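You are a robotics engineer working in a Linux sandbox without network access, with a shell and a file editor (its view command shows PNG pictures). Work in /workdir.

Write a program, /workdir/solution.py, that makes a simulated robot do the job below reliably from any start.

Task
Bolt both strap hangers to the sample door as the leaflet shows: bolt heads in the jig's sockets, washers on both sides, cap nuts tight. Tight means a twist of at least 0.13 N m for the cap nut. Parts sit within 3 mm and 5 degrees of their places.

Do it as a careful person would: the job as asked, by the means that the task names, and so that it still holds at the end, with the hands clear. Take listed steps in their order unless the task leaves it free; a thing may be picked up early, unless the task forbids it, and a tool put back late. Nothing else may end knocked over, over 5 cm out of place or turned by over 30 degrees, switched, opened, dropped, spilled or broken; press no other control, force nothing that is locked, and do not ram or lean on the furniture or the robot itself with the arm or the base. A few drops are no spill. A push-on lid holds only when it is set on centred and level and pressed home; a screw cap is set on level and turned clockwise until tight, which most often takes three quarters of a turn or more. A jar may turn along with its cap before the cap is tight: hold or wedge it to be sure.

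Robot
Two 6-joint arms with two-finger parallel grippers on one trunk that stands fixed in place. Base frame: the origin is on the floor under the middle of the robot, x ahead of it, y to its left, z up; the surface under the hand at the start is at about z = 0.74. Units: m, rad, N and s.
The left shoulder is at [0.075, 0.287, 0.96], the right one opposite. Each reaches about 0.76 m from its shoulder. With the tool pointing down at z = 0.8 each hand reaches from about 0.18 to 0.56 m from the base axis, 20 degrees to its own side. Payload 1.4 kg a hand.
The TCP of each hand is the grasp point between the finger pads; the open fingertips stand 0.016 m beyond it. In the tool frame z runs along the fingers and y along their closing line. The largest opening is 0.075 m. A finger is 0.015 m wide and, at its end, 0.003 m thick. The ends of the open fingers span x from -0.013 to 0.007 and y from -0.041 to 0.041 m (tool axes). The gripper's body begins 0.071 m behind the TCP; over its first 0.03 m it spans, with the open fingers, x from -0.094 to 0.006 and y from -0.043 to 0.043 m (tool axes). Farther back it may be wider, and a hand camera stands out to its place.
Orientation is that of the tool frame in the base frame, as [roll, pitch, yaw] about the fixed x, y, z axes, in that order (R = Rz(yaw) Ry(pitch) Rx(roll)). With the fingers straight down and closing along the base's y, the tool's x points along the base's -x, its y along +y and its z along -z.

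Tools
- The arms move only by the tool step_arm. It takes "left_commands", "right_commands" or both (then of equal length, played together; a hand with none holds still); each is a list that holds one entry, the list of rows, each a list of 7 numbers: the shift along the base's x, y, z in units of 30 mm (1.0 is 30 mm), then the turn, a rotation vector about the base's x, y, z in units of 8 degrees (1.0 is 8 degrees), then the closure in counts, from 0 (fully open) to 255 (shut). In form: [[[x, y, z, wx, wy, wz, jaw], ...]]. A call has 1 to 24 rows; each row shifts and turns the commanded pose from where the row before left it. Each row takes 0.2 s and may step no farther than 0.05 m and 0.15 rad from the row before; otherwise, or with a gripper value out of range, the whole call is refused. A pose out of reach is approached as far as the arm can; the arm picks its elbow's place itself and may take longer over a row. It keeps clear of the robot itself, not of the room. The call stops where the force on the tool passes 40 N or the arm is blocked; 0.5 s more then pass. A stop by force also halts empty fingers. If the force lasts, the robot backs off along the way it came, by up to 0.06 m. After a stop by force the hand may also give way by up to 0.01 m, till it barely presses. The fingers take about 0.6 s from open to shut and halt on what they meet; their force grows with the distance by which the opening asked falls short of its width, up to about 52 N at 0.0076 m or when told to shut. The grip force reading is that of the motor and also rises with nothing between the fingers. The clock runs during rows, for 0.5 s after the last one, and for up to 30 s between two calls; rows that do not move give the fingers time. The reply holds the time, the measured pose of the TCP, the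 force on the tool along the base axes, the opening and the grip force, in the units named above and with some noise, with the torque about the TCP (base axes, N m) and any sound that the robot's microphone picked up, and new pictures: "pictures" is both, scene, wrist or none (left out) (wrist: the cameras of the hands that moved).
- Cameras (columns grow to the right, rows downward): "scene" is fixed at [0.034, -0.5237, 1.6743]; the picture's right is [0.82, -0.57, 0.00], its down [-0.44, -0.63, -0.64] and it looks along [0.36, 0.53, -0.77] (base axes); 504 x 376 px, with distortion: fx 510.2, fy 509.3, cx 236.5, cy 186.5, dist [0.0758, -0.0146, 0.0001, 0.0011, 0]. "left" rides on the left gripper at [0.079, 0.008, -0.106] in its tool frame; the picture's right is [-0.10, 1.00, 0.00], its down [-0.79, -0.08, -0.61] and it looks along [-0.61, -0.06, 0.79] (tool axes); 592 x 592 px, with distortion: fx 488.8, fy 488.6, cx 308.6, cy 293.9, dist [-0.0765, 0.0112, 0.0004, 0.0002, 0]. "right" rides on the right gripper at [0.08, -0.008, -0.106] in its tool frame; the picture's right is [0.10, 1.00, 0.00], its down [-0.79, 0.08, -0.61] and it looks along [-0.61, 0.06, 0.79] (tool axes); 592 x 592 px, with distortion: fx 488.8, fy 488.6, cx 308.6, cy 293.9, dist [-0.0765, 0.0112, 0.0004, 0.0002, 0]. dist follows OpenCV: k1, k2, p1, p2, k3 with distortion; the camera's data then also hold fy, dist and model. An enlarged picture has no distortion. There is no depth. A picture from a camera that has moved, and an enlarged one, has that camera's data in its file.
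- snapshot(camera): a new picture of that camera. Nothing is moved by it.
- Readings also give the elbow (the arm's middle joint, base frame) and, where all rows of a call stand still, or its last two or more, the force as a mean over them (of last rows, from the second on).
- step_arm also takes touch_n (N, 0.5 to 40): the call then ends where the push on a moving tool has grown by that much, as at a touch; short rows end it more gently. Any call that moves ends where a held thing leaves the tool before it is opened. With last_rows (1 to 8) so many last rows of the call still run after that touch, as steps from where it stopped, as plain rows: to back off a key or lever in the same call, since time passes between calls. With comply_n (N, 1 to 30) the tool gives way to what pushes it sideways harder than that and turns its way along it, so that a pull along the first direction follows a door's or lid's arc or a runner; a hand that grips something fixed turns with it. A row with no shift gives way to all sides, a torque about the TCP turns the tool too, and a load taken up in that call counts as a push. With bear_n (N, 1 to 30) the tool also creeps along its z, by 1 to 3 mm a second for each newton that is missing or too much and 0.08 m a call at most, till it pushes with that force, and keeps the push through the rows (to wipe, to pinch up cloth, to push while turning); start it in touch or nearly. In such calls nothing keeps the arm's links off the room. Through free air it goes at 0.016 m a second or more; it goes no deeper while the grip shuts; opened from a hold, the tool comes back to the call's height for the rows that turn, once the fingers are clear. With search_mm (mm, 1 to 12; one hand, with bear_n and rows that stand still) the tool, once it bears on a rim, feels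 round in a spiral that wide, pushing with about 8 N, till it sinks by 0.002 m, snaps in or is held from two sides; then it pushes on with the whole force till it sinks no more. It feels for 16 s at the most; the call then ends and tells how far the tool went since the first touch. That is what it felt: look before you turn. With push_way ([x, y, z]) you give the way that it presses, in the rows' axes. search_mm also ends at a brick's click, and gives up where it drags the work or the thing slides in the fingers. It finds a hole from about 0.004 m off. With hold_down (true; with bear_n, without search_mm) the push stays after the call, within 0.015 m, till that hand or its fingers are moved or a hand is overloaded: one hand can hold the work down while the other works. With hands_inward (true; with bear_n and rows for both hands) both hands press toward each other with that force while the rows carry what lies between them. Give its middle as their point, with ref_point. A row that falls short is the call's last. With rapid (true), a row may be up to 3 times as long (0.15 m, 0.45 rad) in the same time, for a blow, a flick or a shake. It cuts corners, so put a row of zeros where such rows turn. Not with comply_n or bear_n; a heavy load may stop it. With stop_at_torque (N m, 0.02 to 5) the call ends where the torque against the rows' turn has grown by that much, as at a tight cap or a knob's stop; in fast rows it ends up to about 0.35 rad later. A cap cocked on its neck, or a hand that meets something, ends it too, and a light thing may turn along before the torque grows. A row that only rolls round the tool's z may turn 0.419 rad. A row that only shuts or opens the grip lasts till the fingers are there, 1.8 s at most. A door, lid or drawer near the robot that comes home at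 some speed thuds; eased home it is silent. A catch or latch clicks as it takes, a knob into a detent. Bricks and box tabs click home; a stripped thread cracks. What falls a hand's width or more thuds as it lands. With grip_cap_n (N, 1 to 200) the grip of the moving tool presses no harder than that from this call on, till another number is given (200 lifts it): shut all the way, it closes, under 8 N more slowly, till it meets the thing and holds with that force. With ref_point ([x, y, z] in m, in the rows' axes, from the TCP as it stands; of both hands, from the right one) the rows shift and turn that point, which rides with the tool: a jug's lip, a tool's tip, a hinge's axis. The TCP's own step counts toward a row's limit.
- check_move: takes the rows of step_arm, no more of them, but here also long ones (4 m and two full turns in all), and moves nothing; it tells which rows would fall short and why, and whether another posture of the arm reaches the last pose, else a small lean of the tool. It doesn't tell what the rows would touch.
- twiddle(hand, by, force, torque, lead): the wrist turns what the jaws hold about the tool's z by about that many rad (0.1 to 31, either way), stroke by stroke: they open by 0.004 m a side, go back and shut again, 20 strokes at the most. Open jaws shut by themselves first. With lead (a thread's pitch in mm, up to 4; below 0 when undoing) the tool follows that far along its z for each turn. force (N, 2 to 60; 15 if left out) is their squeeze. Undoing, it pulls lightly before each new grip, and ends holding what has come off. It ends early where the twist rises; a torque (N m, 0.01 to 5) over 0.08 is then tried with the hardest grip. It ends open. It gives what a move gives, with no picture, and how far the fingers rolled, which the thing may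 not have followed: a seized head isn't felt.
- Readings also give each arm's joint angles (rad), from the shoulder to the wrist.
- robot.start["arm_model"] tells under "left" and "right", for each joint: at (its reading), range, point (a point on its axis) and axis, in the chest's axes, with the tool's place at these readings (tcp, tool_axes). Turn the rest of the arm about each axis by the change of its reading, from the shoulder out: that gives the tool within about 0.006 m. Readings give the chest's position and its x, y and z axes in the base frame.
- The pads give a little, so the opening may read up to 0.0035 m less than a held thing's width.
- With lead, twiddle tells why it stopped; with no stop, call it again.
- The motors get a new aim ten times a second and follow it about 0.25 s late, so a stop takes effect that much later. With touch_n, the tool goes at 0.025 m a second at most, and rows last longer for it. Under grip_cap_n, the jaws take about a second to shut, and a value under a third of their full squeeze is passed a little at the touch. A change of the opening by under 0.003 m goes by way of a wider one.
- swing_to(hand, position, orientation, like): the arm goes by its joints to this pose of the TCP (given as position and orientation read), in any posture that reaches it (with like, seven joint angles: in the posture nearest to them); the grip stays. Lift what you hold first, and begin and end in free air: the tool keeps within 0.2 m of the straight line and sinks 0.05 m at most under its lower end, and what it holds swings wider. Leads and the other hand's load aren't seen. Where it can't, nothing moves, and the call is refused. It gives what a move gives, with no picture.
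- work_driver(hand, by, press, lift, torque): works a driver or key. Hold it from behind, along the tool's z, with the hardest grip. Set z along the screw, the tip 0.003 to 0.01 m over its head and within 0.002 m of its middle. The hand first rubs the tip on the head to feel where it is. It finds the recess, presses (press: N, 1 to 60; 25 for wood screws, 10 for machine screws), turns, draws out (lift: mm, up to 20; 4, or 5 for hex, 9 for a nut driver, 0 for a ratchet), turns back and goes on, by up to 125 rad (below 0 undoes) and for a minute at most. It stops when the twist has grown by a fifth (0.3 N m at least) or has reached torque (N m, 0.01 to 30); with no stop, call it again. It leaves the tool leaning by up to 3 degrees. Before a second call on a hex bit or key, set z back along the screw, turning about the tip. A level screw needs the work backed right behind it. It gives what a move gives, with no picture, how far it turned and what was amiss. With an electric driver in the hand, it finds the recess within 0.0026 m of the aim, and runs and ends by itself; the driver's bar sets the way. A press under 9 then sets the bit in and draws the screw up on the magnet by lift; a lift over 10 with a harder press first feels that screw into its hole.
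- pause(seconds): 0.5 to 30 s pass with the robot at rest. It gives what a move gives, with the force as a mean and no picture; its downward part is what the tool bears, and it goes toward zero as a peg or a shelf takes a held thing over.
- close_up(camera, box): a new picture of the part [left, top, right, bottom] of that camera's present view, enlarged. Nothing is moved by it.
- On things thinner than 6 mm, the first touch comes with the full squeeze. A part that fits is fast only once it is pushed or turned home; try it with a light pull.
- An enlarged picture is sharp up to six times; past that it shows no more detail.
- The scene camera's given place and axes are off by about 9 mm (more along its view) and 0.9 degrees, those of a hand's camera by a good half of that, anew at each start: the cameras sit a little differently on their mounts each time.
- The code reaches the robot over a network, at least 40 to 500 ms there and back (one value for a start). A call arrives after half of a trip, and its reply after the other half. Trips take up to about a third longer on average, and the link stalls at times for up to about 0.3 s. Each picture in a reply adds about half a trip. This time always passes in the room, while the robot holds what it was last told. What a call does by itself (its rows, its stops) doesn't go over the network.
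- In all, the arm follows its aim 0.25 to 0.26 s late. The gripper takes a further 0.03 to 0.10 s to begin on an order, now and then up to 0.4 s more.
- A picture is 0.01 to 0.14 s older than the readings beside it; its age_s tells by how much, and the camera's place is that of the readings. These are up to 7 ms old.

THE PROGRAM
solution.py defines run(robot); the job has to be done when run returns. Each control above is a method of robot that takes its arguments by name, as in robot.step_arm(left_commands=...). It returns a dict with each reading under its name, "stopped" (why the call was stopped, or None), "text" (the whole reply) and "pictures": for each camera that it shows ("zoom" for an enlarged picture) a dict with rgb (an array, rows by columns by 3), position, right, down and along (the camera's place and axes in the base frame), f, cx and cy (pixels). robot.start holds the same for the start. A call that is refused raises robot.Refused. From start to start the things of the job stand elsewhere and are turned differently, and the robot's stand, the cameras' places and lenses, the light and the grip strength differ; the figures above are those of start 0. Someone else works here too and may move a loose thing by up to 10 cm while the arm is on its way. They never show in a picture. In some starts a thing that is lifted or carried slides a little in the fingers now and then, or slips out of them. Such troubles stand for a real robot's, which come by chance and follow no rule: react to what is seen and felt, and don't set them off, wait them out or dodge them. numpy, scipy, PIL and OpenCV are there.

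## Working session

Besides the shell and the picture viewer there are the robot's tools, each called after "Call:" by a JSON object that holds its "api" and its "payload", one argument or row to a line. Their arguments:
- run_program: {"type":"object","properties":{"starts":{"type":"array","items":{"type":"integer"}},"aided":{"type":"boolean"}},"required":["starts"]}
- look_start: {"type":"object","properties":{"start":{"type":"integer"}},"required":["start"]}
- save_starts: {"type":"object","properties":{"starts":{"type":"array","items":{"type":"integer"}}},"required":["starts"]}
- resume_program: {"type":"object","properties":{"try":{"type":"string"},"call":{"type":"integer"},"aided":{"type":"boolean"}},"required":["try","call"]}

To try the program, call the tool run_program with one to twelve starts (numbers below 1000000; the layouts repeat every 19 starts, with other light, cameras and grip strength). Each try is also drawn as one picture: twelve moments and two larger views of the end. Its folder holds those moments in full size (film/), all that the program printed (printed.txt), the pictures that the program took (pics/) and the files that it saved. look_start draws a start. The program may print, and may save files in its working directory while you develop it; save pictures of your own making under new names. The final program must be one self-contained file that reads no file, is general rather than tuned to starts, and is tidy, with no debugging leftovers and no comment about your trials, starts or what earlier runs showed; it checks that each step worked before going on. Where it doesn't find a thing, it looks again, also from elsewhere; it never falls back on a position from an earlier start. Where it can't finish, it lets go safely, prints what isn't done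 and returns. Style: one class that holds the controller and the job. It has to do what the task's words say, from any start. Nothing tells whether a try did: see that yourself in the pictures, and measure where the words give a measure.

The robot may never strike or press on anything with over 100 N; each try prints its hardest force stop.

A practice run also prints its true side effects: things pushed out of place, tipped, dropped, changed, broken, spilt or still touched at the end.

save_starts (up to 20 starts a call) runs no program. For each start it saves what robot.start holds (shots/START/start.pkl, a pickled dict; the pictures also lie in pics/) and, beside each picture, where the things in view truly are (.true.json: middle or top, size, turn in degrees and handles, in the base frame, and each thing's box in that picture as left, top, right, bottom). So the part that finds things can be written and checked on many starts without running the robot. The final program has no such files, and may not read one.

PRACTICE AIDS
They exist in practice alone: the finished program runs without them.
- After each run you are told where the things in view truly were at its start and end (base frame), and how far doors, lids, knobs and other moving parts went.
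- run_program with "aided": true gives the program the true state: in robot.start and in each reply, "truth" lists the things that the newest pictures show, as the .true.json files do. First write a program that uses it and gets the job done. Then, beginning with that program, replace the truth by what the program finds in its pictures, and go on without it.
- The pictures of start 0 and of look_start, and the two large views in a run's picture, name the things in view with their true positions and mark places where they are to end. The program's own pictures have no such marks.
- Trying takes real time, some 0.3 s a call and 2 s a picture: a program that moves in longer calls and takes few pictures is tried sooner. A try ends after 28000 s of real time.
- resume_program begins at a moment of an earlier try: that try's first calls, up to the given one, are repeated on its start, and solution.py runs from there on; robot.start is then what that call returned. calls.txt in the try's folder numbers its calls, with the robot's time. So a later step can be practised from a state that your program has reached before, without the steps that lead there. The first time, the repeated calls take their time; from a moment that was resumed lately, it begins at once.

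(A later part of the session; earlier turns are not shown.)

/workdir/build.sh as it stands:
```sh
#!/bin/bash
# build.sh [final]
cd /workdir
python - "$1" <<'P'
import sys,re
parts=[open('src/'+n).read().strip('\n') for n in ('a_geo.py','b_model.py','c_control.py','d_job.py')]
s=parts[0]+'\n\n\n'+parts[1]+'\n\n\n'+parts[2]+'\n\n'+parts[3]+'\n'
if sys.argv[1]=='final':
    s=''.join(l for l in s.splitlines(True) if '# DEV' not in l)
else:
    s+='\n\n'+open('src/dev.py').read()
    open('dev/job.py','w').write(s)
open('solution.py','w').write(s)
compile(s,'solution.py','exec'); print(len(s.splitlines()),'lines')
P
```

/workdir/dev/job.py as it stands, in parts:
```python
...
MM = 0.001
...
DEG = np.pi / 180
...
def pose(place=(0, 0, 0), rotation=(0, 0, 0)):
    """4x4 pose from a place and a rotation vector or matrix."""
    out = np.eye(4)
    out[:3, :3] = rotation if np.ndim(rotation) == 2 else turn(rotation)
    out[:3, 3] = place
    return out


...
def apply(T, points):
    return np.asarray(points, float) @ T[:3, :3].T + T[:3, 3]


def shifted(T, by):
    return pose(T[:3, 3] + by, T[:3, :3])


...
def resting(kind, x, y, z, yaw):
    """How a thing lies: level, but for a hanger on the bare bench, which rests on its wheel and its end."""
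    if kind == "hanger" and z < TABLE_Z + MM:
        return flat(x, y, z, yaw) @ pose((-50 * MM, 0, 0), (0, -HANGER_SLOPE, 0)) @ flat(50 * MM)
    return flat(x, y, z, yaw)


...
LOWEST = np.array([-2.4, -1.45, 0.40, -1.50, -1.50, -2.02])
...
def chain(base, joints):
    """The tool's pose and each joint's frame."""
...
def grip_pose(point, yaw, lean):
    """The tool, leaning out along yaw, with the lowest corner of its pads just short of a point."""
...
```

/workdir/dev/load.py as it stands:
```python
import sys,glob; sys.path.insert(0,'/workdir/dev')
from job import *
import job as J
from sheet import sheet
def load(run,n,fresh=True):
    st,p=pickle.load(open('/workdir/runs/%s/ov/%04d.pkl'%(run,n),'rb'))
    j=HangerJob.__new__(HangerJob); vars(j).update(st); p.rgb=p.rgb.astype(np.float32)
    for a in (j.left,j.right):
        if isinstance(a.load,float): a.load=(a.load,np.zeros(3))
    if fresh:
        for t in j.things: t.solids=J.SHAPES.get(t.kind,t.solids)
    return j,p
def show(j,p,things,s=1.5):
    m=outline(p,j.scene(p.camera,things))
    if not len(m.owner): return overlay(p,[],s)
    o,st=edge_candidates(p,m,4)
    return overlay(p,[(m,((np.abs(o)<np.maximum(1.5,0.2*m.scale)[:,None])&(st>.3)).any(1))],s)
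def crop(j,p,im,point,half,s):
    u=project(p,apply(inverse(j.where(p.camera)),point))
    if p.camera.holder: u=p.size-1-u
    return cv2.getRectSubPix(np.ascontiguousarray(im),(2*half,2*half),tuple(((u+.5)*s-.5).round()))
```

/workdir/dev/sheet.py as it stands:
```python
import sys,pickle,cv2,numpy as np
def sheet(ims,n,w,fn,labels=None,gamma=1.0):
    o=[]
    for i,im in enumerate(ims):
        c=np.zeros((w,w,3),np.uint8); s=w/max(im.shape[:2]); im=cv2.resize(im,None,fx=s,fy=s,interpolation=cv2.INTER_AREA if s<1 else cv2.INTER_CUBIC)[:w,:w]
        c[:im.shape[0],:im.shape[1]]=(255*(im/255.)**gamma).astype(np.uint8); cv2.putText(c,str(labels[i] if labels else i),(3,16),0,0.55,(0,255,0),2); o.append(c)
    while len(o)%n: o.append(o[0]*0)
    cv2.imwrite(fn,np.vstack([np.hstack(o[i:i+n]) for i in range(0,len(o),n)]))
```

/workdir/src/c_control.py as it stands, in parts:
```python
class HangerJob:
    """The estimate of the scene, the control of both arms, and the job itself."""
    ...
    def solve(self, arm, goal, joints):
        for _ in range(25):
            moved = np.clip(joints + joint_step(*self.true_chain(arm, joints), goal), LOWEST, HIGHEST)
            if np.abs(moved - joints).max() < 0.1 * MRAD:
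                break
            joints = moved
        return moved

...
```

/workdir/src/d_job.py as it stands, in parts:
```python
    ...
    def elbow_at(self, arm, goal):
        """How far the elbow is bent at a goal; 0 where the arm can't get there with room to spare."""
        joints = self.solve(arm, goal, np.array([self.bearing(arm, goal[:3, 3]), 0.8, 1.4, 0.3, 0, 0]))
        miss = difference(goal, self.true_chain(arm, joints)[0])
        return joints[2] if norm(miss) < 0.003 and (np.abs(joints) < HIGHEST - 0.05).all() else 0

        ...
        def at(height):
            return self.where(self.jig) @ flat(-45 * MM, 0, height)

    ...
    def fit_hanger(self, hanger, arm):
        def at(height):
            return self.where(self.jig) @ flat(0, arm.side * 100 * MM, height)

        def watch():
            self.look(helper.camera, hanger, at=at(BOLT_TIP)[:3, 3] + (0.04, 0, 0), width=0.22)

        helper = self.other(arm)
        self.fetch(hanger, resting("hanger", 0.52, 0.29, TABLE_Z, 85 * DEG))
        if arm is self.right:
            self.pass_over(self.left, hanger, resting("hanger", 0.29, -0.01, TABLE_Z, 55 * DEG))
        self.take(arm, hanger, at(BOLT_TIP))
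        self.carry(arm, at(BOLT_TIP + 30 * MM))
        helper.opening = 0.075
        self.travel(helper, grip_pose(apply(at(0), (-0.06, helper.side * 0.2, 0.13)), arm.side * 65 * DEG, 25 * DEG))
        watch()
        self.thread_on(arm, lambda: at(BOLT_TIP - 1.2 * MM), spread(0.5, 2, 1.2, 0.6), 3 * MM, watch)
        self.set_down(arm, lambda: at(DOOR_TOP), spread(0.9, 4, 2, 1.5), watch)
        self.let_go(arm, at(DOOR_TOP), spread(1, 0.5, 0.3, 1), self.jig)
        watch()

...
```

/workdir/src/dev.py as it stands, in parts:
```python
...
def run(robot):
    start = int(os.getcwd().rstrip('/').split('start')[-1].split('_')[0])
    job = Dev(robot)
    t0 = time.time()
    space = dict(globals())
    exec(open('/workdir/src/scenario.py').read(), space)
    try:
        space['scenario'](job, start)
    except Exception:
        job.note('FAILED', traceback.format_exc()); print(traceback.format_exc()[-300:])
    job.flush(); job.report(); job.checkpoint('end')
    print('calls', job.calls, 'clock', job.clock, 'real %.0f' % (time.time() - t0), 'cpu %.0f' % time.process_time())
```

```bash
cd /workdir && python - <<'P'
import pickle,numpy as np,sys
sys.path.insert(0,'dev')
from job import *
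M=pickle.load(open(f'/workdir/tmp/m_start12/moves.pkl','rb'))
for m in M:
    if 32<m['call']<58 or m['call']>72: print(m['call'],m['kind'],m['after'],m['aims'][:,3].min().round(2))
print(pickle.load(open('shots/0/start.pkl','rb'))['arm_model']['left'])
P
```

```text
33 follow [ 0.1   1.07  1.72 -0.88 -0.28 -1.67] -0.91
35 follow [ 0.11  1.16  1.62 -0.87 -0.28 -1.67] -0.88
37 follow [ 0.13  1.23  1.43 -0.76 -0.25 -1.66] -0.83
39 set_jaws [ 0.13  1.23  1.43 -0.76 -0.25 -1.66] -0.76
40 follow [ 0.13  1.22  1.44 -0.75 -0.25 -1.66] -0.88
41 set_jaws [ 0.13  1.22  1.44 -0.75 -0.25 -1.66] -0.88
43 follow [ 0.13  1.1   1.49 -0.68 -0.25 -1.66] -0.82
45 follow [ 0.25  0.87  2.43 -1.41  0.27 -1.29] -1.58
47 follow [ 0.25  0.96  2.4  -1.47  0.27 -1.29] -1.64
49 set_jaws [ 0.25  0.96  2.4  -1.47  0.27 -1.29] -1.47
50 follow [ 0.25  0.99  2.39 -1.47  0.27 -1.29] -1.51
52 follow [ 0.31  0.79  2.63 -1.5   0.32 -1.28] -1.53
54 follow [ 0.08  0.8   1.06  1.24 -0.16 -1.39] -1.43
56 follow [ 0.07  0.85  1.25  0.99 -0.25 -1.4 ] 0.98
74 follow [ 0.14  1.28  1.19 -0.57 -0.23 -1.66] -0.6
76 follow [ 0.15  1.39  1.04 -0.53 -0.23 -1.65] -0.53
78 follow [ 0.17  1.57  0.64 -0.31 -0.21 -1.65] -0.49
80 set_jaws [ 0.17  1.57  0.64 -0.31 -0.21 -1.65] -0.32
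81 follow [ 0.17  1.56  0.66 -0.31 -0.21 -1.65] -0.49
82 set_jaws [ 0.17  1.56  0.66 -0.31 -0.21 -1.65] -0.44
84 follow [ 0.17  1.42  0.77 -0.29 -0.21 -1.65] -0.44
86 follow [ 0.25  0.87  2.44 -1.41  0.27 -1.29] -1.59
88 follow [ 0.25  0.96  2.41 -1.47  0.27 -1.29] -1.64
90 set_jaws [ 0.25  0.96  2.41 -1.47  0.27 -1.29] -1.47
91 follow [ 0.25  0.99  2.39 -1.47  0.27 -1.29] -1.51
93 follow [ 0.3   0.79  2.63 -1.5   0.32 -1.27] -1.53
95 follow [ 0.08  0.79  1.07  1.24 -0.16 -1.4 ] -1.43
{'at': [0.71716, 0.18448, 0.0, 1.53414, 1.4214, 1.57027, 0.70546], 'range': [[-2.58309, 3.01942], [-1.53589, 2.05949], [0.0, 0.0], [0.03491, 3.05433], [-1.53589, 1.53589], [0.03491, 3.10669], [-2.05949, 2.05949]], 'point': [[0.06, 0.3, -0.0409], [0.0751, 0.2868, 0.0], [0.0751, 0.2868, 0.0], [0.1115, 0.255, 0.2595], [0.3008, 0.0899, 0.2828], [0.3307, 0.0639, 0.2089], [0.301, 0.0898, 0.1735]], 'axis': [[0.0, 0.0, -1.0], [0.6572, 0.7537, 0.0], [0.0, 0.0, 0.0], [0.6572, 0.7537, 0.0], [0.6572, 0.7537, 0.0], [0.7537, -0.6572, 0.0016], [-0.0009, 0.0015, 1.0]], 'slides': [False, False, False, False, False, False, False], 'tcp': [0.2571, 0.0902, 0.0424], 'tool_axes': [[-0.9999, 0.0116, -0.0009], [0.0116, 0.9999, -0.0014], [0.0009, -0.0015, -1.0]]}
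```

```bash
cd /workdir && cat > dev/t3.py <<'P'
import sys; sys.path.insert(0,'dev')
from load import *
class R: start=pickle.load(open('shots/0/start.pkl','rb'))
j=HangerJob(R); a=j.left
on_strap = pose((0, 11 * MM, 0), np.array([[-1, 0, 0], [0, 0, -1], [0, -1, 0.0]]))
def pinch(at, back=0.0,t=20):
    return shifted(at @ pose(np.array([40, 0, 2.2]) * MM, (t * DEG, 0, 0)) @ on_strap, back * at[:3, 1])
J.LOWEST[3]=-2
for x in (.5,.53,.56,.58):
  for yaw in (55,65,75,85):
    y=.285
    T=resting('hanger',x,y,.74,yaw*DEG); q0=np.array([.2,1,2.2,-1.2,.3,-1.2])
    q=j.solve(a,pinch(T),q0); q2=j.solve(a,pinch(T,.04),q0)
    G=grip_pose(apply(T,(.045,0,-.0025)),yaw*DEG,39*DEG); G2=grip_pose(apply(T,(.045,0,-.0025)),yaw*DEG,15*DEG)
    print(x,yaw,'j4 %.2f %.2f'%(q[3],q2[3]),'wrist y %.3f'%chain(a.base,q2)[1][4][1,3],'q3 %.2f %.2f'%(j.elbow_at(a,G),j.elbow_at(a,G2)),'cam',((G@a.camera.mount)[:3,3]*1000).round())
print()
for x,y in ((.33,0),(.35,0),(.35,.03)):
  for yaw in (0,20,60,75,90,105):
    T=resting('hanger',x,y,.74,yaw*DEG); q0=np.array([-.8,1,2.2,-1.2,0,-1.5])
    q=j.solve(a,pinch(T),q0); q2=j.solve(a,pinch(T,.04),q0)
    print(x,y,yaw,q,q2,chain(a.base,q2)[1][4][:3,3])
P
python dev/t3.py
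```

```text
0.5 55 j4 -1.00 -0.99 wrist y 0.463 q3 1.74 1.36 cam [441. 215. 803.]
0.5 65 j4 -1.23 -1.28 wrist y 0.438 q3 1.66 1.38 cam [455. 206. 803.]
0.5 75 j4 -1.42 -1.53 wrist y 0.409 q3 1.56 1.41 cam [469. 199. 803.]
0.5 85 j4 -1.56 -1.72 wrist y 0.375 q3 1.46 1.44 cam [484. 195. 803.]
0.53 55 j4 -0.93 -0.93 wrist y 0.463 q3 1.56 1.12 cam [471. 215. 803.]
0.53 65 j4 -1.14 -1.20 wrist y 0.438 q3 1.47 1.15 cam [485. 206. 803.]
0.53 75 j4 -1.31 -1.42 wrist y 0.409 q3 1.37 1.18 cam [499. 199. 803.]
0.53 85 j4 -1.44 -1.59 wrist y 0.375 q3 1.24 1.22 cam [514. 195. 803.]
0.56 55 j4 -0.85 -0.87 wrist y 0.463 q3 1.36 0.79 cam [501. 215. 803.]
0.56 65 j4 -1.05 -1.12 wrist y 0.438 q3 1.26 0.84 cam [515. 206. 803.]
0.56 75 j4 -1.21 -1.32 wrist y 0.409 q3 1.13 0.89 cam [529. 199. 803.]
0.56 85 j4 -1.33 -1.48 wrist y 0.375 q3 0.97 0.94 cam [544. 195. 803.]
0.58 55 j4 -0.79 -0.82 wrist y 0.463 q3 1.21 0.00 cam [521. 215. 803.]
0.58 65 j4 -0.99 -1.06 wrist y 0.438 q3 1.09 0.46 cam [535. 206. 803.]
0.58 75 j4 -1.15 -1.26 wrist y 0.409 q3 0.93 0.57 cam [549. 199. 803.]
0.58 85 j4 -1.26 -1.40 wrist y 0.375 q3 0.72 0.66 cam [564. 195. 803.]

0.33 0 0 [-0.37  0.94  2.12 -0.81  1.03 -0.76] [-0.27  0.91  2.16 -0.67  1.11 -0.61] [0.4  0.21 0.83]
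0.33 0 20 [-0.4   0.96  2.41 -1.36  0.71 -1.09] [-0.3   0.95  2.51 -1.4   0.8  -1.02] [0.33 0.22 0.83]
0.33 0 60 [-0.76  1.09  2.7  -1.87 -0.28 -1.5 ] [-0.81  1.21  2.82 -2.   -0.33 -1.52] [0.18 0.17 0.82]
0.33 0 75 [-0.97  1.03  2.69 -1.71 -0.72 -1.71] [-1.1   1.08  2.79 -1.79 -0.83 -1.8 ] [0.15 0.12 0.83]
0.33 0 90 [-1.14  0.88  2.6  -1.14 -1.08 -2.02] [-1.3   0.81  2.63 -0.85 -1.17 -2.02] [0.12 0.07 0.83]
0.33 0 105 [-1.24  0.75  2.34  0.01 -1.23 -2.02] [-1.36  0.73  2.25  0.47 -1.21 -2.02] [0.12 0.03 0.85]
0.35 0 0 [-0.35  0.97  2.03 -0.72  1.04 -0.74] [-0.25  0.93  2.06 -0.58  1.11 -0.59] [0.42 0.21 0.83]
0.35 0 20 [-0.38  0.96  2.33 -1.28  0.73 -1.07] [-0.28  0.95  2.43 -1.31  0.82 -1.  ] [0.35 0.22 0.83]
0.35 0 60 [-0.7   1.06  2.65 -1.8  -0.23 -1.48] [-0.74  1.16  2.77 -2.   -0.26 -1.49] [0.21 0.17 0.82]
0.35 0 75 [-0.9   1.02  2.65 -1.68 -0.65 -1.67] [-1.02  1.07  2.76 -1.79 -0.76 -1.74] [0.17 0.12 0.83]
0.35 0 90 [-1.07  0.9   2.57 -1.22 -1.02 -2.02] [-1.22  0.85  2.62 -1.02 -1.13 -2.02] [0.14 0.07 0.83]
0.35 0 105 [-1.18  0.78  2.34 -0.19 -1.22 -2.02] [-1.3   0.74  2.28  0.26 -1.23 -2.02] [0.13 0.03 0.85]
0.35 0.03 0 [-0.28  0.94  2.06 -0.62  1.1  -0.63] [-0.17  0.91  2.06 -0.42  1.16 -0.44] [0.42 0.24 0.83]
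0.35 0.03 20 [-0.29  0.95  2.37 -1.26  0.81 -1.01] [-0.18  0.93  2.46 -1.26  0.9  -0.93] [0.35 0.25 0.83]
0.35 0.03 60 [-0.6   1.1   2.71 -1.91 -0.13 -1.44] [-0.62  1.24  2.84 -2.   -0.14 -1.45] [0.2  0.2  0.82]
0.35 0.03 75 [-0.82  1.08  2.73 -1.84 -0.57 -1.63] [-0.93  1.17  2.83 -2.   -0.68 -1.69] [0.17 0.15 0.83]
0.35 0.03 90 [-1.01  0.95  2.67 -1.42 -0.98 -1.95] [-1.17  0.9   2.73 -1.26 -1.1  -2.02] [0.14 0.1  0.83]
0.35 0.03 105 [-1.14  0.77  2.47 -0.42 -1.21 -2.02] [-1.27  0.71  2.42  0.07 -1.23 -2.02] [0.13 0.06 0.84]
```

```bash
cd /workdir && sed -i 's/0.52, 0.29, TABLE_Z, 85 \* DEG/0.54, 0.29, TABLE_Z, 75 * DEG/' src/d_job.py src/scenario.py && sed -i "s/print(traceback.format_exc()\[-300:\])/print(traceback.format_exc()[-100:])/" src/dev.py && ./build.sh
```

```text
1437 lines
```

Call:
{"api": "run_program", "payload": {
  "starts": [0,1,2,12]
}}

```text
start 0: the program ran to its end; ended at 137 s after 106 calls; force stops 0; side effects: hg bolt1 is still touched; picture: runs/013_start0/film.png
truly, at the start (base frame, m): sample door middle [0.398, 0.349, 0.77], turned -89.0 degrees; strap hanger middle [0.697, 0.378, 0.756], turned 1.0 degrees; strap hanger middle [0.782, 0.379, 0.756], turned 1.0 degrees; door bolt middle [0.578, -0.137, 0.77], turned -77.0 degrees; black washer middle [0.519, -0.146, 0.762], turned -81.0 degrees; black washer middle [0.465, -0.155, 0.762], turned -81.0 degrees; door bolt middle [0.586, -0.184, 0.77], turned -90.0 degrees; black washer middle [0.527, -0.194, 0.762], turned -81.0 degrees; black washer middle [0.472, -0.203, 0.762], turned -81.0 degrees; door bolt middle [0.594, -0.232, 0.77], turned -67.0 degrees; black washer middle [0.534, -0.241, 0.762], turned -81.0 degrees; black washer middle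 [0.48, -0.25, 0.762], turned -81.0 degrees; door bolt middle [0.601, -0.279, 0.77], turned -83.0 degrees; black washer middle [0.542, -0.289, 0.762], turned -81.0 degrees; black washer middle [0.487, -0.297, 0.762], turned -81.0 degrees; cap nut middle [0.411, -0.164, 0.762], turned -81.0 degrees
truly, at the end (base frame, m): sample door middle [0.398, 0.349, 0.77], turned -89.0 degrees; strap hanger middle [0.697, 0.378, 0.756], turned 1.0 degrees; strap hanger middle [0.782, 0.379, 0.756], turned 1.0 degrees; door bolt middle [0.593, -0.045, 0.78], turned -90.0 degrees; black washer middle [0.519, -0.147, 0.762], turned -81.0 degrees; black washer middle [0.465, -0.155, 0.762], turned -81.0 degrees; door bolt middle [0.537, -0.044, 0.785], turned -91.0 degrees; black washer middle [0.527, -0.194, 0.762], turned -81.0 degrees; black washer middle [0.472, -0.203, 0.762], turned -81.0 degrees; door bolt middle [0.593, -0.232, 0.77], turned -67.0 degrees; black washer middle [0.534, -0.241, 0.762], turned -81.0 degrees; black washer middle [0.48, -0.25, 0.762], turned -81.0 degrees; door bolt middle [0.601, -0.279, 0.77], turned -83.0 degrees; black washer middle [0.542, -0.289, 0.762], turned -81.0 degrees; black washer middle [0.487, -0.297, 0.762], turned -81.0 degrees; cap nut middle [0.41, -0.164, 0.762], turned -81.0 degrees
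or(f"a {arm.held.kind} does not go into its place")
RuntimeError: a bolt does not go into its place

calls 106 clock 137.3 real 135 cpu 24

start 1: the program ran to its end; ended at 177 s after 137 calls; force stops 0; side effects: hg bolt1 is still touched; picture: runs/013_start1/film.png
truly, at the start (base frame, m): sample door middle [0.406, 0.348, 0.77], turned -103.0 degrees; strap hanger middle [0.68, 0.39, 0.756], turned -4.0 degrees; strap hanger middle [0.764, 0.384, 0.756], turned -4.0 degrees; door bolt middle [0.565, -0.111, 0.77], turned -76.0 degrees; black washer middle [0.506, -0.122, 0.762], turned -80.0 degrees; black washer middle [0.452, -0.131, 0.762], turned -80.0 degrees; door bolt middle [0.573, -0.159, 0.77], turned -89.0 degrees; black washer middle [0.514, -0.169, 0.762], turned -80.0 degrees; black washer middle [0.46, -0.178, 0.762], turned -80.0 degrees; door bolt middle [0.582, -0.206, 0.77], turned -66.0 degrees; black washer middle [0.522, -0.216, 0.762], turned -80.0 degrees; black washer middle [0.468, -0.226, 0.762], turned -80.0 degrees; door bolt middle [0.59, -0.253, 0.77], turned -82.0 degrees; black washer middle [0.531, -0.264, 0.762], turned -80.0 degrees; black washer middle [0.476, -0.273, 0.762], turned -80.0 degrees; cap nut middle [0.398, -0.141, 0.762], turned -80.0 degrees
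truly, at the end (base frame, m): sample door middle [0.406, 0.348, 0.77], turned -103.0 degrees; strap hanger middle [0.68, 0.39, 0.756], turned -4.0 degrees; strap hanger middle [0.764, 0.384, 0.756], turned -4.0 degrees; door bolt middle [0.593, -0.045, 0.78], turned -90.0 degrees; black washer middle [0.506, -0.122, 0.762], turned -80.0 degrees; black washer middle [0.452, -0.131, 0.762], turned -80.0 degrees; door bolt middle [0.536, -0.044, 0.785], turned -90.0 degrees; black washer middle [0.514, -0.169, 0.762], turned -80.0 degrees; door bolt middle [0.582, -0.206, 0.77], turned -66.0 degrees; black washer middle [0.522, -0.216, 0.762], turned -80.0 degrees; door bolt middle [0.59, -0.253, 0.77], turned -82.0 degrees; black washer middle [0.531, -0.264, 0.762], turned -80.0 degrees; black washer middle [0.476, -0.273, 0.762], turned -80.0 degrees; cap nut middle [0.398, -0.141, 0.762], turned -80.0 degrees; cap nut middle [0.406, -0.188, 0.762], turned -63.0 degrees; bolt board middle [0.494, -0.197, 0.752], turned -80.0 degrees
or(f"a {arm.held.kind} does not go into its place")
RuntimeError: a bolt does not go into its place

calls 137 clock 176.7 real 177 cpu 28

start 2: the program ran to its end; ended at 30 s after 15 calls; force stops 0; side effects: none; picture: runs/013_start2/film.png
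truly, at the start (base frame, m): sample door middle [0.446, 0.341, 0.77], turned -97.0 degrees; strap hanger middle [0.711, 0.419, 0.756], turned 3.0 degrees; strap hanger middle [0.795, 0.424, 0.756], turned 3.0 degrees; door bolt middle [0.495, -0.124, 0.77], turned -77.0 degrees; black washer middle [0.436, -0.133, 0.762], turned -81.0 degrees; black washer middle [0.382, -0.142, 0.762], turned -81.0 degrees; door bolt middle [0.503, -0.171, 0.77], turned -90.0 degrees; black washer middle [0.444, -0.181, 0.762], turned -81.0 degrees; black washer middle [0.39, -0.19, 0.762], turned -81.0 degrees; door bolt middle [0.511, -0.218, 0.77], turned -67.0 degrees; black washer middle [0.452, -0.228, 0.762], turned -81.0 degrees; black washer middle [0.397, -0.237, 0.762], turned -81.0 degrees; door bolt middle [0.519, -0.266, 0.77], turned -83.0 degrees; black washer middle [0.46, -0.276, 0.762], turned -81.0 degrees; black washer middle [0.405, -0.285, 0.762], turned -81.0 degrees; cap nut middle [0.328, -0.151, 0.762], turned -81.0 degrees
truly, at the end (base frame, m): sample door middle [0.446, 0.341, 0.77], turned -97.0 degrees; strap hanger middle [0.711, 0.419, 0.756], turned 3.0 degrees; strap hanger middle [0.795, 0.424, 0.756], turned 3.0 degrees; door bolt middle [0.495, -0.124, 0.77], turned -77.0 degrees; black washer middle [0.436, -0.133, 0.762], turned -81.0 degrees; black washer middle [0.382, -0.142, 0.762], turned -81.0 degrees; door bolt middle [0.503, -0.171, 0.77], turned -90.0 degrees; black washer middle [0.444, -0.181, 0.762], turned -81.0 degrees; black washer middle [0.39, -0.19, 0.762], turned -81.0 degrees; door bolt middle [0.511, -0.218, 0.77], turned -67.0 degrees; black washer middle [0.452, -0.228, 0.762], turned -81.0 degrees; black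 washer middle [0.397, -0.237, 0.762], turned -81.0 degrees; door bolt middle [0.519, -0.266, 0.77], turned -83.0 degrees; black washer middle [0.46, -0.276, 0.762], turned -81.0 degrees; black washer middle [0.405, -0.285, 0.762], turned -81.0 degrees; cap nut middle [0.328, -0.151, 0.762], turned -81.0 degrees

                                       ~^^^^^^^^
TypeError: 'NoneType' object is not subscriptable

calls 15 clock 30.2 real 31 cpu 10

start 12: the program ran to its end; ended at 86 s after 46 calls; force stops 0; side effects: hg hanger0 is still touched; hg hanger0 does not stay where it was left; picture: runs/013_start12/film.png
truly, at the start (base frame, m): sample door middle [0.451, 0.345, 0.77], turned -97.0 degrees; strap hanger middle [0.728, 0.39, 0.756], turned 23.0 degrees; strap hanger middle [0.806, 0.423, 0.756], turned 23.0 degrees; door bolt middle [0.57, -0.147, 0.77], turned -86.0 degrees; black washer middle [0.51, -0.146, 0.762], turned -90.0 degrees; black washer middle [0.455, -0.146, 0.762], turned -90.0 degrees; door bolt middle [0.57, -0.195, 0.77], turned -99.0 degrees; black washer middle [0.51, -0.194, 0.762], turned -90.0 degrees; black washer middle [0.455, -0.194, 0.762], turned -90.0 degrees; door bolt middle [0.57, -0.243, 0.77], turned -76.0 degrees; black washer middle [0.51, -0.242, 0.762], turned -90.0 degrees; black washer middle [0.455, -0.242, 0.762], turned -90.0 degrees; door bolt middle [0.569, -0.291, 0.77], turned -92.0 degrees; black washer middle [0.509, -0.29, 0.762], turned -90.0 degrees; black washer middle [0.454, -0.29, 0.762], turned -90.0 degrees; cap nut middle [0.4, -0.146, 0.762], turned -90.0 degrees
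truly, at the end (base frame, m): sample door middle [0.514, 0.058, 0.785], turned -90.0 degrees; strap hanger middle [0.731, 0.392, 0.77], turned 22.0 degrees; strap hanger middle [0.806, 0.423, 0.756], turned 23.0 degrees; door bolt middle [0.57, -0.147, 0.77], turned -86.0 degrees; black washer middle [0.51, -0.146, 0.762], turned -90.0 degrees; black washer middle [0.455, -0.146, 0.762], turned -90.0 degrees; door bolt middle [0.57, -0.195, 0.77], turned -99.0 degrees; black washer middle [0.51, -0.194, 0.762], turned -90.0 degrees; black washer middle [0.455, -0.194, 0.762], turned -90.0 degrees; door bolt middle [0.57, -0.243, 0.77], turned -76.0 degrees; black washer middle [0.51, -0.242, 0.762], turned -90.0 degrees; black washer middle [0.455, -0.242, 0.762], turned -90.0 degrees; door bolt middle [0.569, -0.291, 0.77], turned -92.0 degrees; black washer middle [0.509, -0.29, 0.762], turned -90.0 degrees; black washer middle [0.454, -0.29, 0.762], turned -90.0 degrees; cap nut middle [0.4, -0.146, 0.762], turned -90.0 degrees
pped in row 4 (left hand): the held thing left the tool; the commanded pose is now the measured one

calls 46 clock 84.8 real 70 cpu 14
```

```bash
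cd /workdir && grep -n "" runs/013_start0/log.txt | cut -d: -f2- | cut -c1-190 | sed -n 22,110p
```

```text
15 31s right offset [  1.24  -0.22 -10.82 -13.61  28.93  -8.15] sag [ 0.    0.91  0.29  9.13 12.03 -0.  ] base [-0.11  0.37  2.31  1.22 -2.19  0.1 ] mount [ 2.97 -4.25 -8.67  9.26  4.47 -0.7
15 31s PICK right bolt [ 582.36 -142.42  747.99] [17, 36]
16 36s   move right 17 miss mrad [ 0.07  3.03 -0.52 -1.43 -0.62  1.58] mm [ 0.02  0.23 -1.24]
17 36s   pic 17 right f676 finger:0.63 table:0.79 bolt:0.73[-0.1,0.1,0.6]
18 38s   move right 4 miss mrad [ 1.19  0.82  8.62 -2.51  1.64  2.04] mm [-2.58 -0.3  -2.97]
19 38s   pic 19 right f1208 finger:0.82 table:0.83 bolt:0.61[,0.2,-0.1,0.1]
20 39s   pulse [ 0.  -2.4  0.  -6.7  0.   2.4] -> [  0.2  -2.4   0.1 -17.8  -0.4   1.9]
21 41s   pulse [ 0.   0.   0.  10.1  0.  -1. ] -> [-1.4  0.1  0.2 12.5 -1.  -0.8]
21 41s  trim 2 [1.9 0.7 2.2 0.1 0.1 0. ] -> [ 0.6  0.1  0.6 -0.1  0.4  0.1]
22 41s  trim 0 [ 0.2  0.   0.7 -0.1  0.6  0. ] -> [ 0.2  0.   0.7 -0.1  0.6  0. ]
22 41s   pic 22 right f1191 finger:0.84 table:0.84 bolt:0.59[0.,0.1,0.1]
23 43s   lower [ 0.   3.8  0.1 -0.3 -0.   0. ] gap 25.2 grip 0.0
23 43s  lower 6.3 got 2.0
24 44s   pulse [0.  7.6 0.  2.5 0.  0. ] -> [ 0.8  3.1 -0.6 -0.4  1.1  0.5]
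25 45s   pulse [0.  4.9 0.  3.5 0.  0. ] -> [-0.4  0.3  0.3 -0.3 -0.2 -0.7]
26 46s   pulse [0.  4.5 0.  3.3 0.  0. ] -> [ 0.1  0.5  0.4  0.7 -0.   0.1]
27 47s   pulse [0.  3.9 0.  2.1 0.  0. ] -> [ 0.6  0.2  0.1 -0.2 -0.6 -0.9]
28 48s   pulse [0.  3.6 0.  2.1 0.  0. ] -> [-0.2  0.8  0.7  3.6 -0.1 -0.1]
28 48s  trim 5 [-1.7 -0.5 -4.3 -0.3  1.1  0. ] -> [ 0.2  0.  -1.1 -0.1  0.6  0. ]
29 48s   pic 29 right f1204 finger:0.80 table:0.85 bolt:0.59[,0.1,-0.1,0.1]
30 51s   set_jaws [-0.5  0.5 -0.2 -2.  -1.   0.3] gap 8.1 grip 32.5
31 53s   move right 7 miss mrad [-1.24  3.97  2.48  4.25 -0.98 -0.7 ] mm [-2.06 -1.18 -3.31]
32 53s  in hand [23.19 -0.01 39.05] tilt 2.0
32 53s   pic 32 right f1510 finger:0.78 table:0.75 bolt:0.65[-0.1,0.4,-2.,] bolt:0.80[-0.,,0.,-0.7] bolt:0.79[-0.,-0.,-0.6] bolt:0.80[-0.,,0.,-0.6] bolt:0.77[,0.,-0.,-0.5]
33 57s   move right 13 miss mrad [ -0.25  -4.67  17.91  -5.47 -11.4   -9.6 ] mm [-3.18 -0.12 -3.1 ]
34 57s   pic 34 right f489 finger:0.69 table:0.82 bolt:0.85[,0.1,-0.2,0.5]
35 59s   move right 4 miss mrad [ 0.07  1.78  3.39  1.28 -5.55 -2.21] mm [-1.72  0.08 -2.38]
36 59s   pic 36 right f1195 finger:0.69 table:0.78 bolt:0.73[-0.1,0.,-0.1]
37 61s   pulse [  0.   -2.6   0.   -3.5   0.  -10.5] -> [ -0.7  -3.    5.3 -13.   -0.9 -11.8]
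38 62s   pulse [ 0.  0.  0.  4.  0. -3.] -> [ 0.2  0.5  1.2  6.5  0.4 -3.6]
39 63s   pulse [ 0.  -2.9  0.  -3.3  0.   0. ] -> [-0.4 -0.9  0.3 -3.1 -0.7  0.4]
39 63s  trim 3 [ 1.4 -0.   1.9  0.1  0.2  0.6] -> [ 0.5  0.3  1.3  0.4  0.5 -0. ]
40 63s  trim 0 [0.3 0.4 1.6 0.4 0.8 0.2] -> [0.3 0.4 1.6 0.4 0.8 0.2]
40 63s   pic 40 right f1194 finger:0.67 table:0.78 bolt:0.74[-0.,,0.,-0.1]
41 65s   lower [-0.5  1.6  9.  -3.4 -0.8 -0.4] gap 8.1 grip 33.3
41 65s  lower 7.7 got 3.6
42 65s sunk [-0.8  -0.58  0.25 -0.33 -1.19 -0.12]
42 65s   pic 42 right f1193 finger:0.70 table:0.72 bolt:0.66[-0.,,0.1,-0.3]
43 67s   lower [ -0.9   0.1   9.9 -12.2  -0.7   0.4] gap 8.1 grip 33.0
43 67s  lower 4.6 got 2.3
44 67s sunk [-0.94 -0.37 -2.   -0.21 -1.4  -0.08]
44 67s   pic 44 right f1190 finger:0.74 table:0.75 bolt:0.68[-0.,,0.,-0.1]
45 69s   set_jaws [-0.8 -0.2 -0.   0.  -1.1  0.9] gap 23.2 grip 0.0
46 71s   move right 5 miss mrad [ 0.26 -3.28  2.38 -4.17  0.07 -0.72] mm [0.59 0.43 1.43]
47 71s RESULT bolt True [ 0.4  -1.33 -0.    0.04 -0.2  -6.3 ]
47 71s PICK right bolt [ 590.01 -190.5   748.3 ] [12, 27]
47 71s   pic 47 right f1031 finger:0.69 table:0.76 bolt:0.73[-0.1,-0.,-0.1]
48 76s   move right 14 miss mrad [-2.45 -4.79 13.92 -6.3   9.5   5.9 ] mm [-1.44 -2.98 -1.47]
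49 76s   pic 49 right f714 finger:0.78 table:0.80 bolt:0.67[-0.1,-0.,-0.1]
50 77s   move right 4 miss mrad [-2.86 -0.56 13.24 -2.3   0.67  1.02] mm [-3.23 -2.3  -3.6 ]
51 77s   pic 51 right f1233 finger:0.82 table:0.68 bolt:0.65[,0.1,-0.,,0.3]
52 79s   pulse [  0.   -3.5   0.  -11.5  -5.9   0. ] -> [ -3.1  -1.4   2.  -17.9  -7.1   1.1]
52 79s  trim 1 [ 3.1  1.7  2.8  0.1 -0.5  0.1] -> [-0.4 -0.   1.3 -0.5  0.4 -0. ]
53 79s  trim 0 [-0.3 -0.4  1.1 -0.5  0.3 -0.1] -> [-0.3 -0.4  1.1 -0.5  0.3 -0.1]
53 79s   pic 53 right f1204 finger:0.79 table:0.68 bolt:0.63[0.1,0.,0.1]
54 82s   lower [ 0.2  1.6 -0.3 -2.1 -0.9 -0. ] gap 25.2 grip 0.0
54 82s  lower 5.9 got 0.6
55 82s   pulse [0.  8.9 0.  7.5 2.9 0. ] -> [-1.1  2.4  0.9  5.1  0.6 -0. ]
56 84s   pulse [0.  6.2 0.  1.3 2.5 0. ] -> [-0.1  1.4 -0.1  0.5  0.2 -0.1]
57 85s   pulse [0. 5. 0. 0. 2. 0.] -> [-0.1  0.3  1.8 -0.2  1.4 -0. ]
58 86s   pulse [0.  3.7 0.  0.  1.7 0. ] -> [ 0.3  0.6  5.8 -5.4  0.3  0.9]
58 86s  trim 4 [-3.  -1.1 -5.3 -0.7  1.1 -0.2] -> [ 0.3 -0.1 -0.3 -0.5  0.4 -0.1]
59 86s   pic 59 right f1216 finger:0.81 table:0.73 bolt:0.65[,0.1,-0.,,0.1]
60 88s   set_jaws [-1.  -0.1  5.  -6.  -1.2  0.3] gap 8.1 grip 34.1
61 90s   move right 7 miss mrad [ 0.26  3.29  7.42 -0.77 -0.81 -0.47] mm [-2.59 -0.27 -3.92]
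62 90s  in hand [16.96  0.02 39.73] tilt 3.1
62 90s   pic 62 right f1536 finger:0.78 table:0.61 bolt:0.71[,0.2,0.3,-1.,] bolt:0.73[,0.2,0.3,-1.,] bolt:0.73[,0.2,0.4,-1.,] bolt:0.70[,0.2,0.4,-1.2] bolt:0.59[,0.1,0.5,-1.3]
63 94s   move right 14 miss mrad [ 2.59 -2.66 16.31 -7.37 -9.33 -5.05] mm [-3.58  1.15 -3.17]
64 94s   pic 64 right f489 finger:0.89 table:0.81 bolt:0.80[,0.,-0.1,0.3]
65 96s   move right 4 miss mrad [ 0.86  0.59 10.51 -3.46 -4.89 -0.48] mm [-2.79 -0.09 -3.29]
66 96s   pic 66 right f1208 finger:0.86 table:0.70 bolt:0.71[-0.,,0.1,-0.4]
67 98s   pulse [ 0.  -3.4  0.  -7.3  5.2  5.1] -> [-0.4 -3.6  1.5 -9.1  4.6  3.9]
67 98s  trim 1 [ 2.9  0.7  2.4 -0.2  0.  -0.6] -> [ 0.1 -0.1  0.3 -0.4  0.7 -0.3]
68 98s  trim 0 [ 0.1  0.6  0.3 -0.3  0.7 -0.1] -> [ 0.1  0.6  0.3 -0.3  0.7 -0.1]
68 98s   pic 68 right f1204 finger:0.87 table:0.73 bolt:0.72[-0.,,0.,-0.1]
69 100s   lower [-0.2  3.8  5.5 -3.   0.7 -0.1] gap 8.1 grip 33.5
69 100s  lower 9.0 got 3.4
70 100s sunk [-0.16 -0.29  1.47  0.49 -0.96  0.25]
70 100s   pic 70 right f1203 finger:0.88 table:0.71 bolt:0.60[,0.,,0.,-0.1]
71 102s   lower [ 0.1 -0.3  1.2 -1.3 -0.5 -0.1] gap 8.1 grip 34.0
71 102s  lower 5.8 got 0.1
72 102s sunk [-0.47 -0.28  1.32  0.52 -1.    0.43]
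72 102s   pic 72 right f1202 finger:0.87 table:0.72 bolt:0.59[-0.,,0.,-0.1]
73 104s   move right 4 miss mrad [-0.48 -7.02  9.68 -2.97 -2.08  0.15] mm [-1.06 -0.47  0.87]
74 104s   pic 74 right f1202 finger:0.87 table:0.75 bolt:0.73[-0.,-0.,-0.]
75 105s   pulse [ 0.   4.3  0.  -6.8  0.  -6.6] -> [-0.8  4.3  0.5 -8.7 -0.9 -7.2]
75 105s  trim 1 [ 1.1  0.1 -1.9 -0.1 -0.   0. ] -> [-0.2 -0.4 -0.  -0.1  0.2 -0.3]
76 105s  trim 0 [-0.3 -0.3 -0.  -0.   0.2 -0.2] -> [-0.3 -0.3 -0.  -0.   0.2 -0.2]
76 105s   pic 76 right f1202 finger:0.88 table:0.75 bolt:0.71[-0.,0.,-0.]
```

```bash
cd /workdir && head -16 runs/013_start2/log.txt | cut -c1-260; sed -n 48,75p runs/013_start12/log.txt | cut -c1-200; tail -12 runs/013_start12/log.txt | cut -c1-300 | head -4
```

```text
1 0s swing left [ 1.36 -0.93  0.23  8.29 11.34 41.48] None
2 0s swing right [  3.13   1.1    1.52  -0.48  -1.92 -36.65] None
3 5s   move right 8 miss mrad [ -4.05  -2.2    4.42 -10.15  -3.73  -7.46] mm [ 1.52 -0.62 -0.44]
4 5s   pic 4 right f489 finger:0.89 table:0.00(no) board:0.52(no) board:0.40(no) board:0.38(no) board:0.24(no) board:0.34(no) board:0.30(no)
5 9s   move right 9 miss mrad [ -0.47 -13.99  22.36 -12.61  -3.42   1.3 ] mm [-1.11 -0.33  0.45]
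6 9s   pic 6 right f489 finger:0.85 table:0.00(no) jig:0.87[-1.3,0.2,-0.8] jig:0.18(no) jig:0.28(no) jig:0.22(no) jig:0.62[-7.2,1.2,16.9]
7 14s   move right 13 miss mrad [ 3.38 -0.1   5.48 -1.07  5.43  2.45] mm [-1.16  0.24 -1.18]
8 16s   move left 6 miss mrad [ 1.5  -0.63 -5.85  4.17  0.03  1.89] mm [0.24 0.58 1.66]
9 16s   pic 9 left f489 finger:0.72 table:0.77 door:0.79[1.4,1.,1.6] door:0.80[,0.,12.9,15.3]
10 21s   move left 10 miss mrad [-1.13  0.02  1.16 -4.18  0.36 -0.78] mm [ 0.95 -0.45 -0.26]
11 21s   pic 11 left f489 finger:0.82 table:0.60 hanger:0.81[-4.3,-0.5,-0.7] hanger:0.80[-2.2,0.8,0.5] hanger:0.10(no) hanger:0.45(no) hanger:0.80[-3.6,12.4,14.1] hanger:0.13(no) hanger:0.82[-4.3,-0.5,-0.6] hanger:0.04(no) hanger:0.41(no) hanger:0.41(no) hange
12 27s   move left 12 miss mrad [ -0.22   6.4  -14.49   8.65  -0.54   1.78] mm [ 0.73 -0.32  1.03]
13 27s   pic 13 left f489 finger:0.84 table:0.85
14 30s   move left 12 miss mrad [-3.27  0.29  3.15  0.81 -3.63 -4.17] mm [-0.91 -0.51 -0.62]
15 30s   pic 15 scene f518 table:0.69
15 30s jig (array([561.42,  52.88, 740.02]), np.float64(-0.3))
35 72s   move left 29 miss mrad [ 0.91  3.68  3.29 -4.13  3.24  2.89] mm [-1.3  -0.1  -2.63]
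36 72s   pic 36 left f489 finger:0.83 table:0.69 hanger:0.83[,0.,,0.4,-0.9]
37 74s   move left 4 miss mrad [ 3.92 -1.28  8.6   5.04  0.27  3.06] mm [-3.05  2.18 -3.69]
38 74s   pic 38 left f489 finger:0.56 table:0.52 hanger:0.77[-0.2,0.5,-0.1]
39 76s   pulse [ -6.   0.   0. -21.   3.   0.] -> [ -5.   -1.1  -1.  -25.3   4.2   2.7]
40 78s   pulse [-4.6  0.   0.   7.8  0.   0. ] -> [-4.8  0.2  0.6 15.8 -0.6  0.5]
41 79s   pulse [ 0.   0.   0.  -8.4 -1.9 -3.5] -> [ -0.8  -0.5  -0.4 -17.1  -0.2  -1.6]
42 80s   pulse [ 0.   0.   0.   9.8 -4.7 -2. ] -> [-1.2  0.1  0.2  9.5 -4.9 -2.7]
42 80s  trim 4 [ 3.6 -4.1  4.9  0.1 -1.  -0.4] -> [ 1.2  1.2 -0.  -0.1  0.1  0.1]
43 83s   move left 7 miss mrad [ 2.2  -6.81  6.53 -2.4   0.12  6.57] mm [-0.5   1.39  2.11]
44 83s  trim 0 [-0.2  3.  -1.3 -0.1 -0.   0.2] -> [-0.2  3.  -1.3 -0.1 -0.   0.2]
44 83s   pic 44 left f489 finger:0.87 table:0.63 hanger:0.74[-0.2,0.2,-0.3]
45 85s   set_jaws [ 0.7 -0.4 -1.   4.   0.2  2. ] gap 13.9 grip 0.2
46 85s FAILED Traceback (most recent call last):
  File "solution.py", line 1433, in run
    space['scenario'](job, start)
    ~~~~~~~~~~~~~~~~~^^^^^^^^^^^^
  File "<string>", line 40, in scenario
  File "solution.py", line 1274, in fetch
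    self.move(arm, raised(self.tool(arm), 4 * MM))
    ~~~~~~~~~^^^^^^^^^^^^^^^^^^^^^^^^^^^^^^^^^^^^^
  File "solution.py", line 930, in move
    return self.follow(arm, poses[1:], **options)
           ~~~~~~~~~~~^^^^^^^^^^^^^^^^^^^^^^^^^^^
  File "solution.py", line 921, in follow
    return self.play(arm, aims + [aims[-1], rest], steps=steps, **options)
           ~~~~~~~~~^^^^^^^^^^^^^^^^^^^^^^^^^^^^^^^^^^^^^^^^^^^^^^^^^^^^^^
  File "solution.py", line 1379, in play
  File "solution.py", line 890, in play
    raise RuntimeError(f"the {arm.name} arm was stopped: {reply['stopped']}")
RuntimeError: the left arm was stopped: stopped in row 4 (left hand): the held thing left the tool; the commanded pose is now the measured one
```

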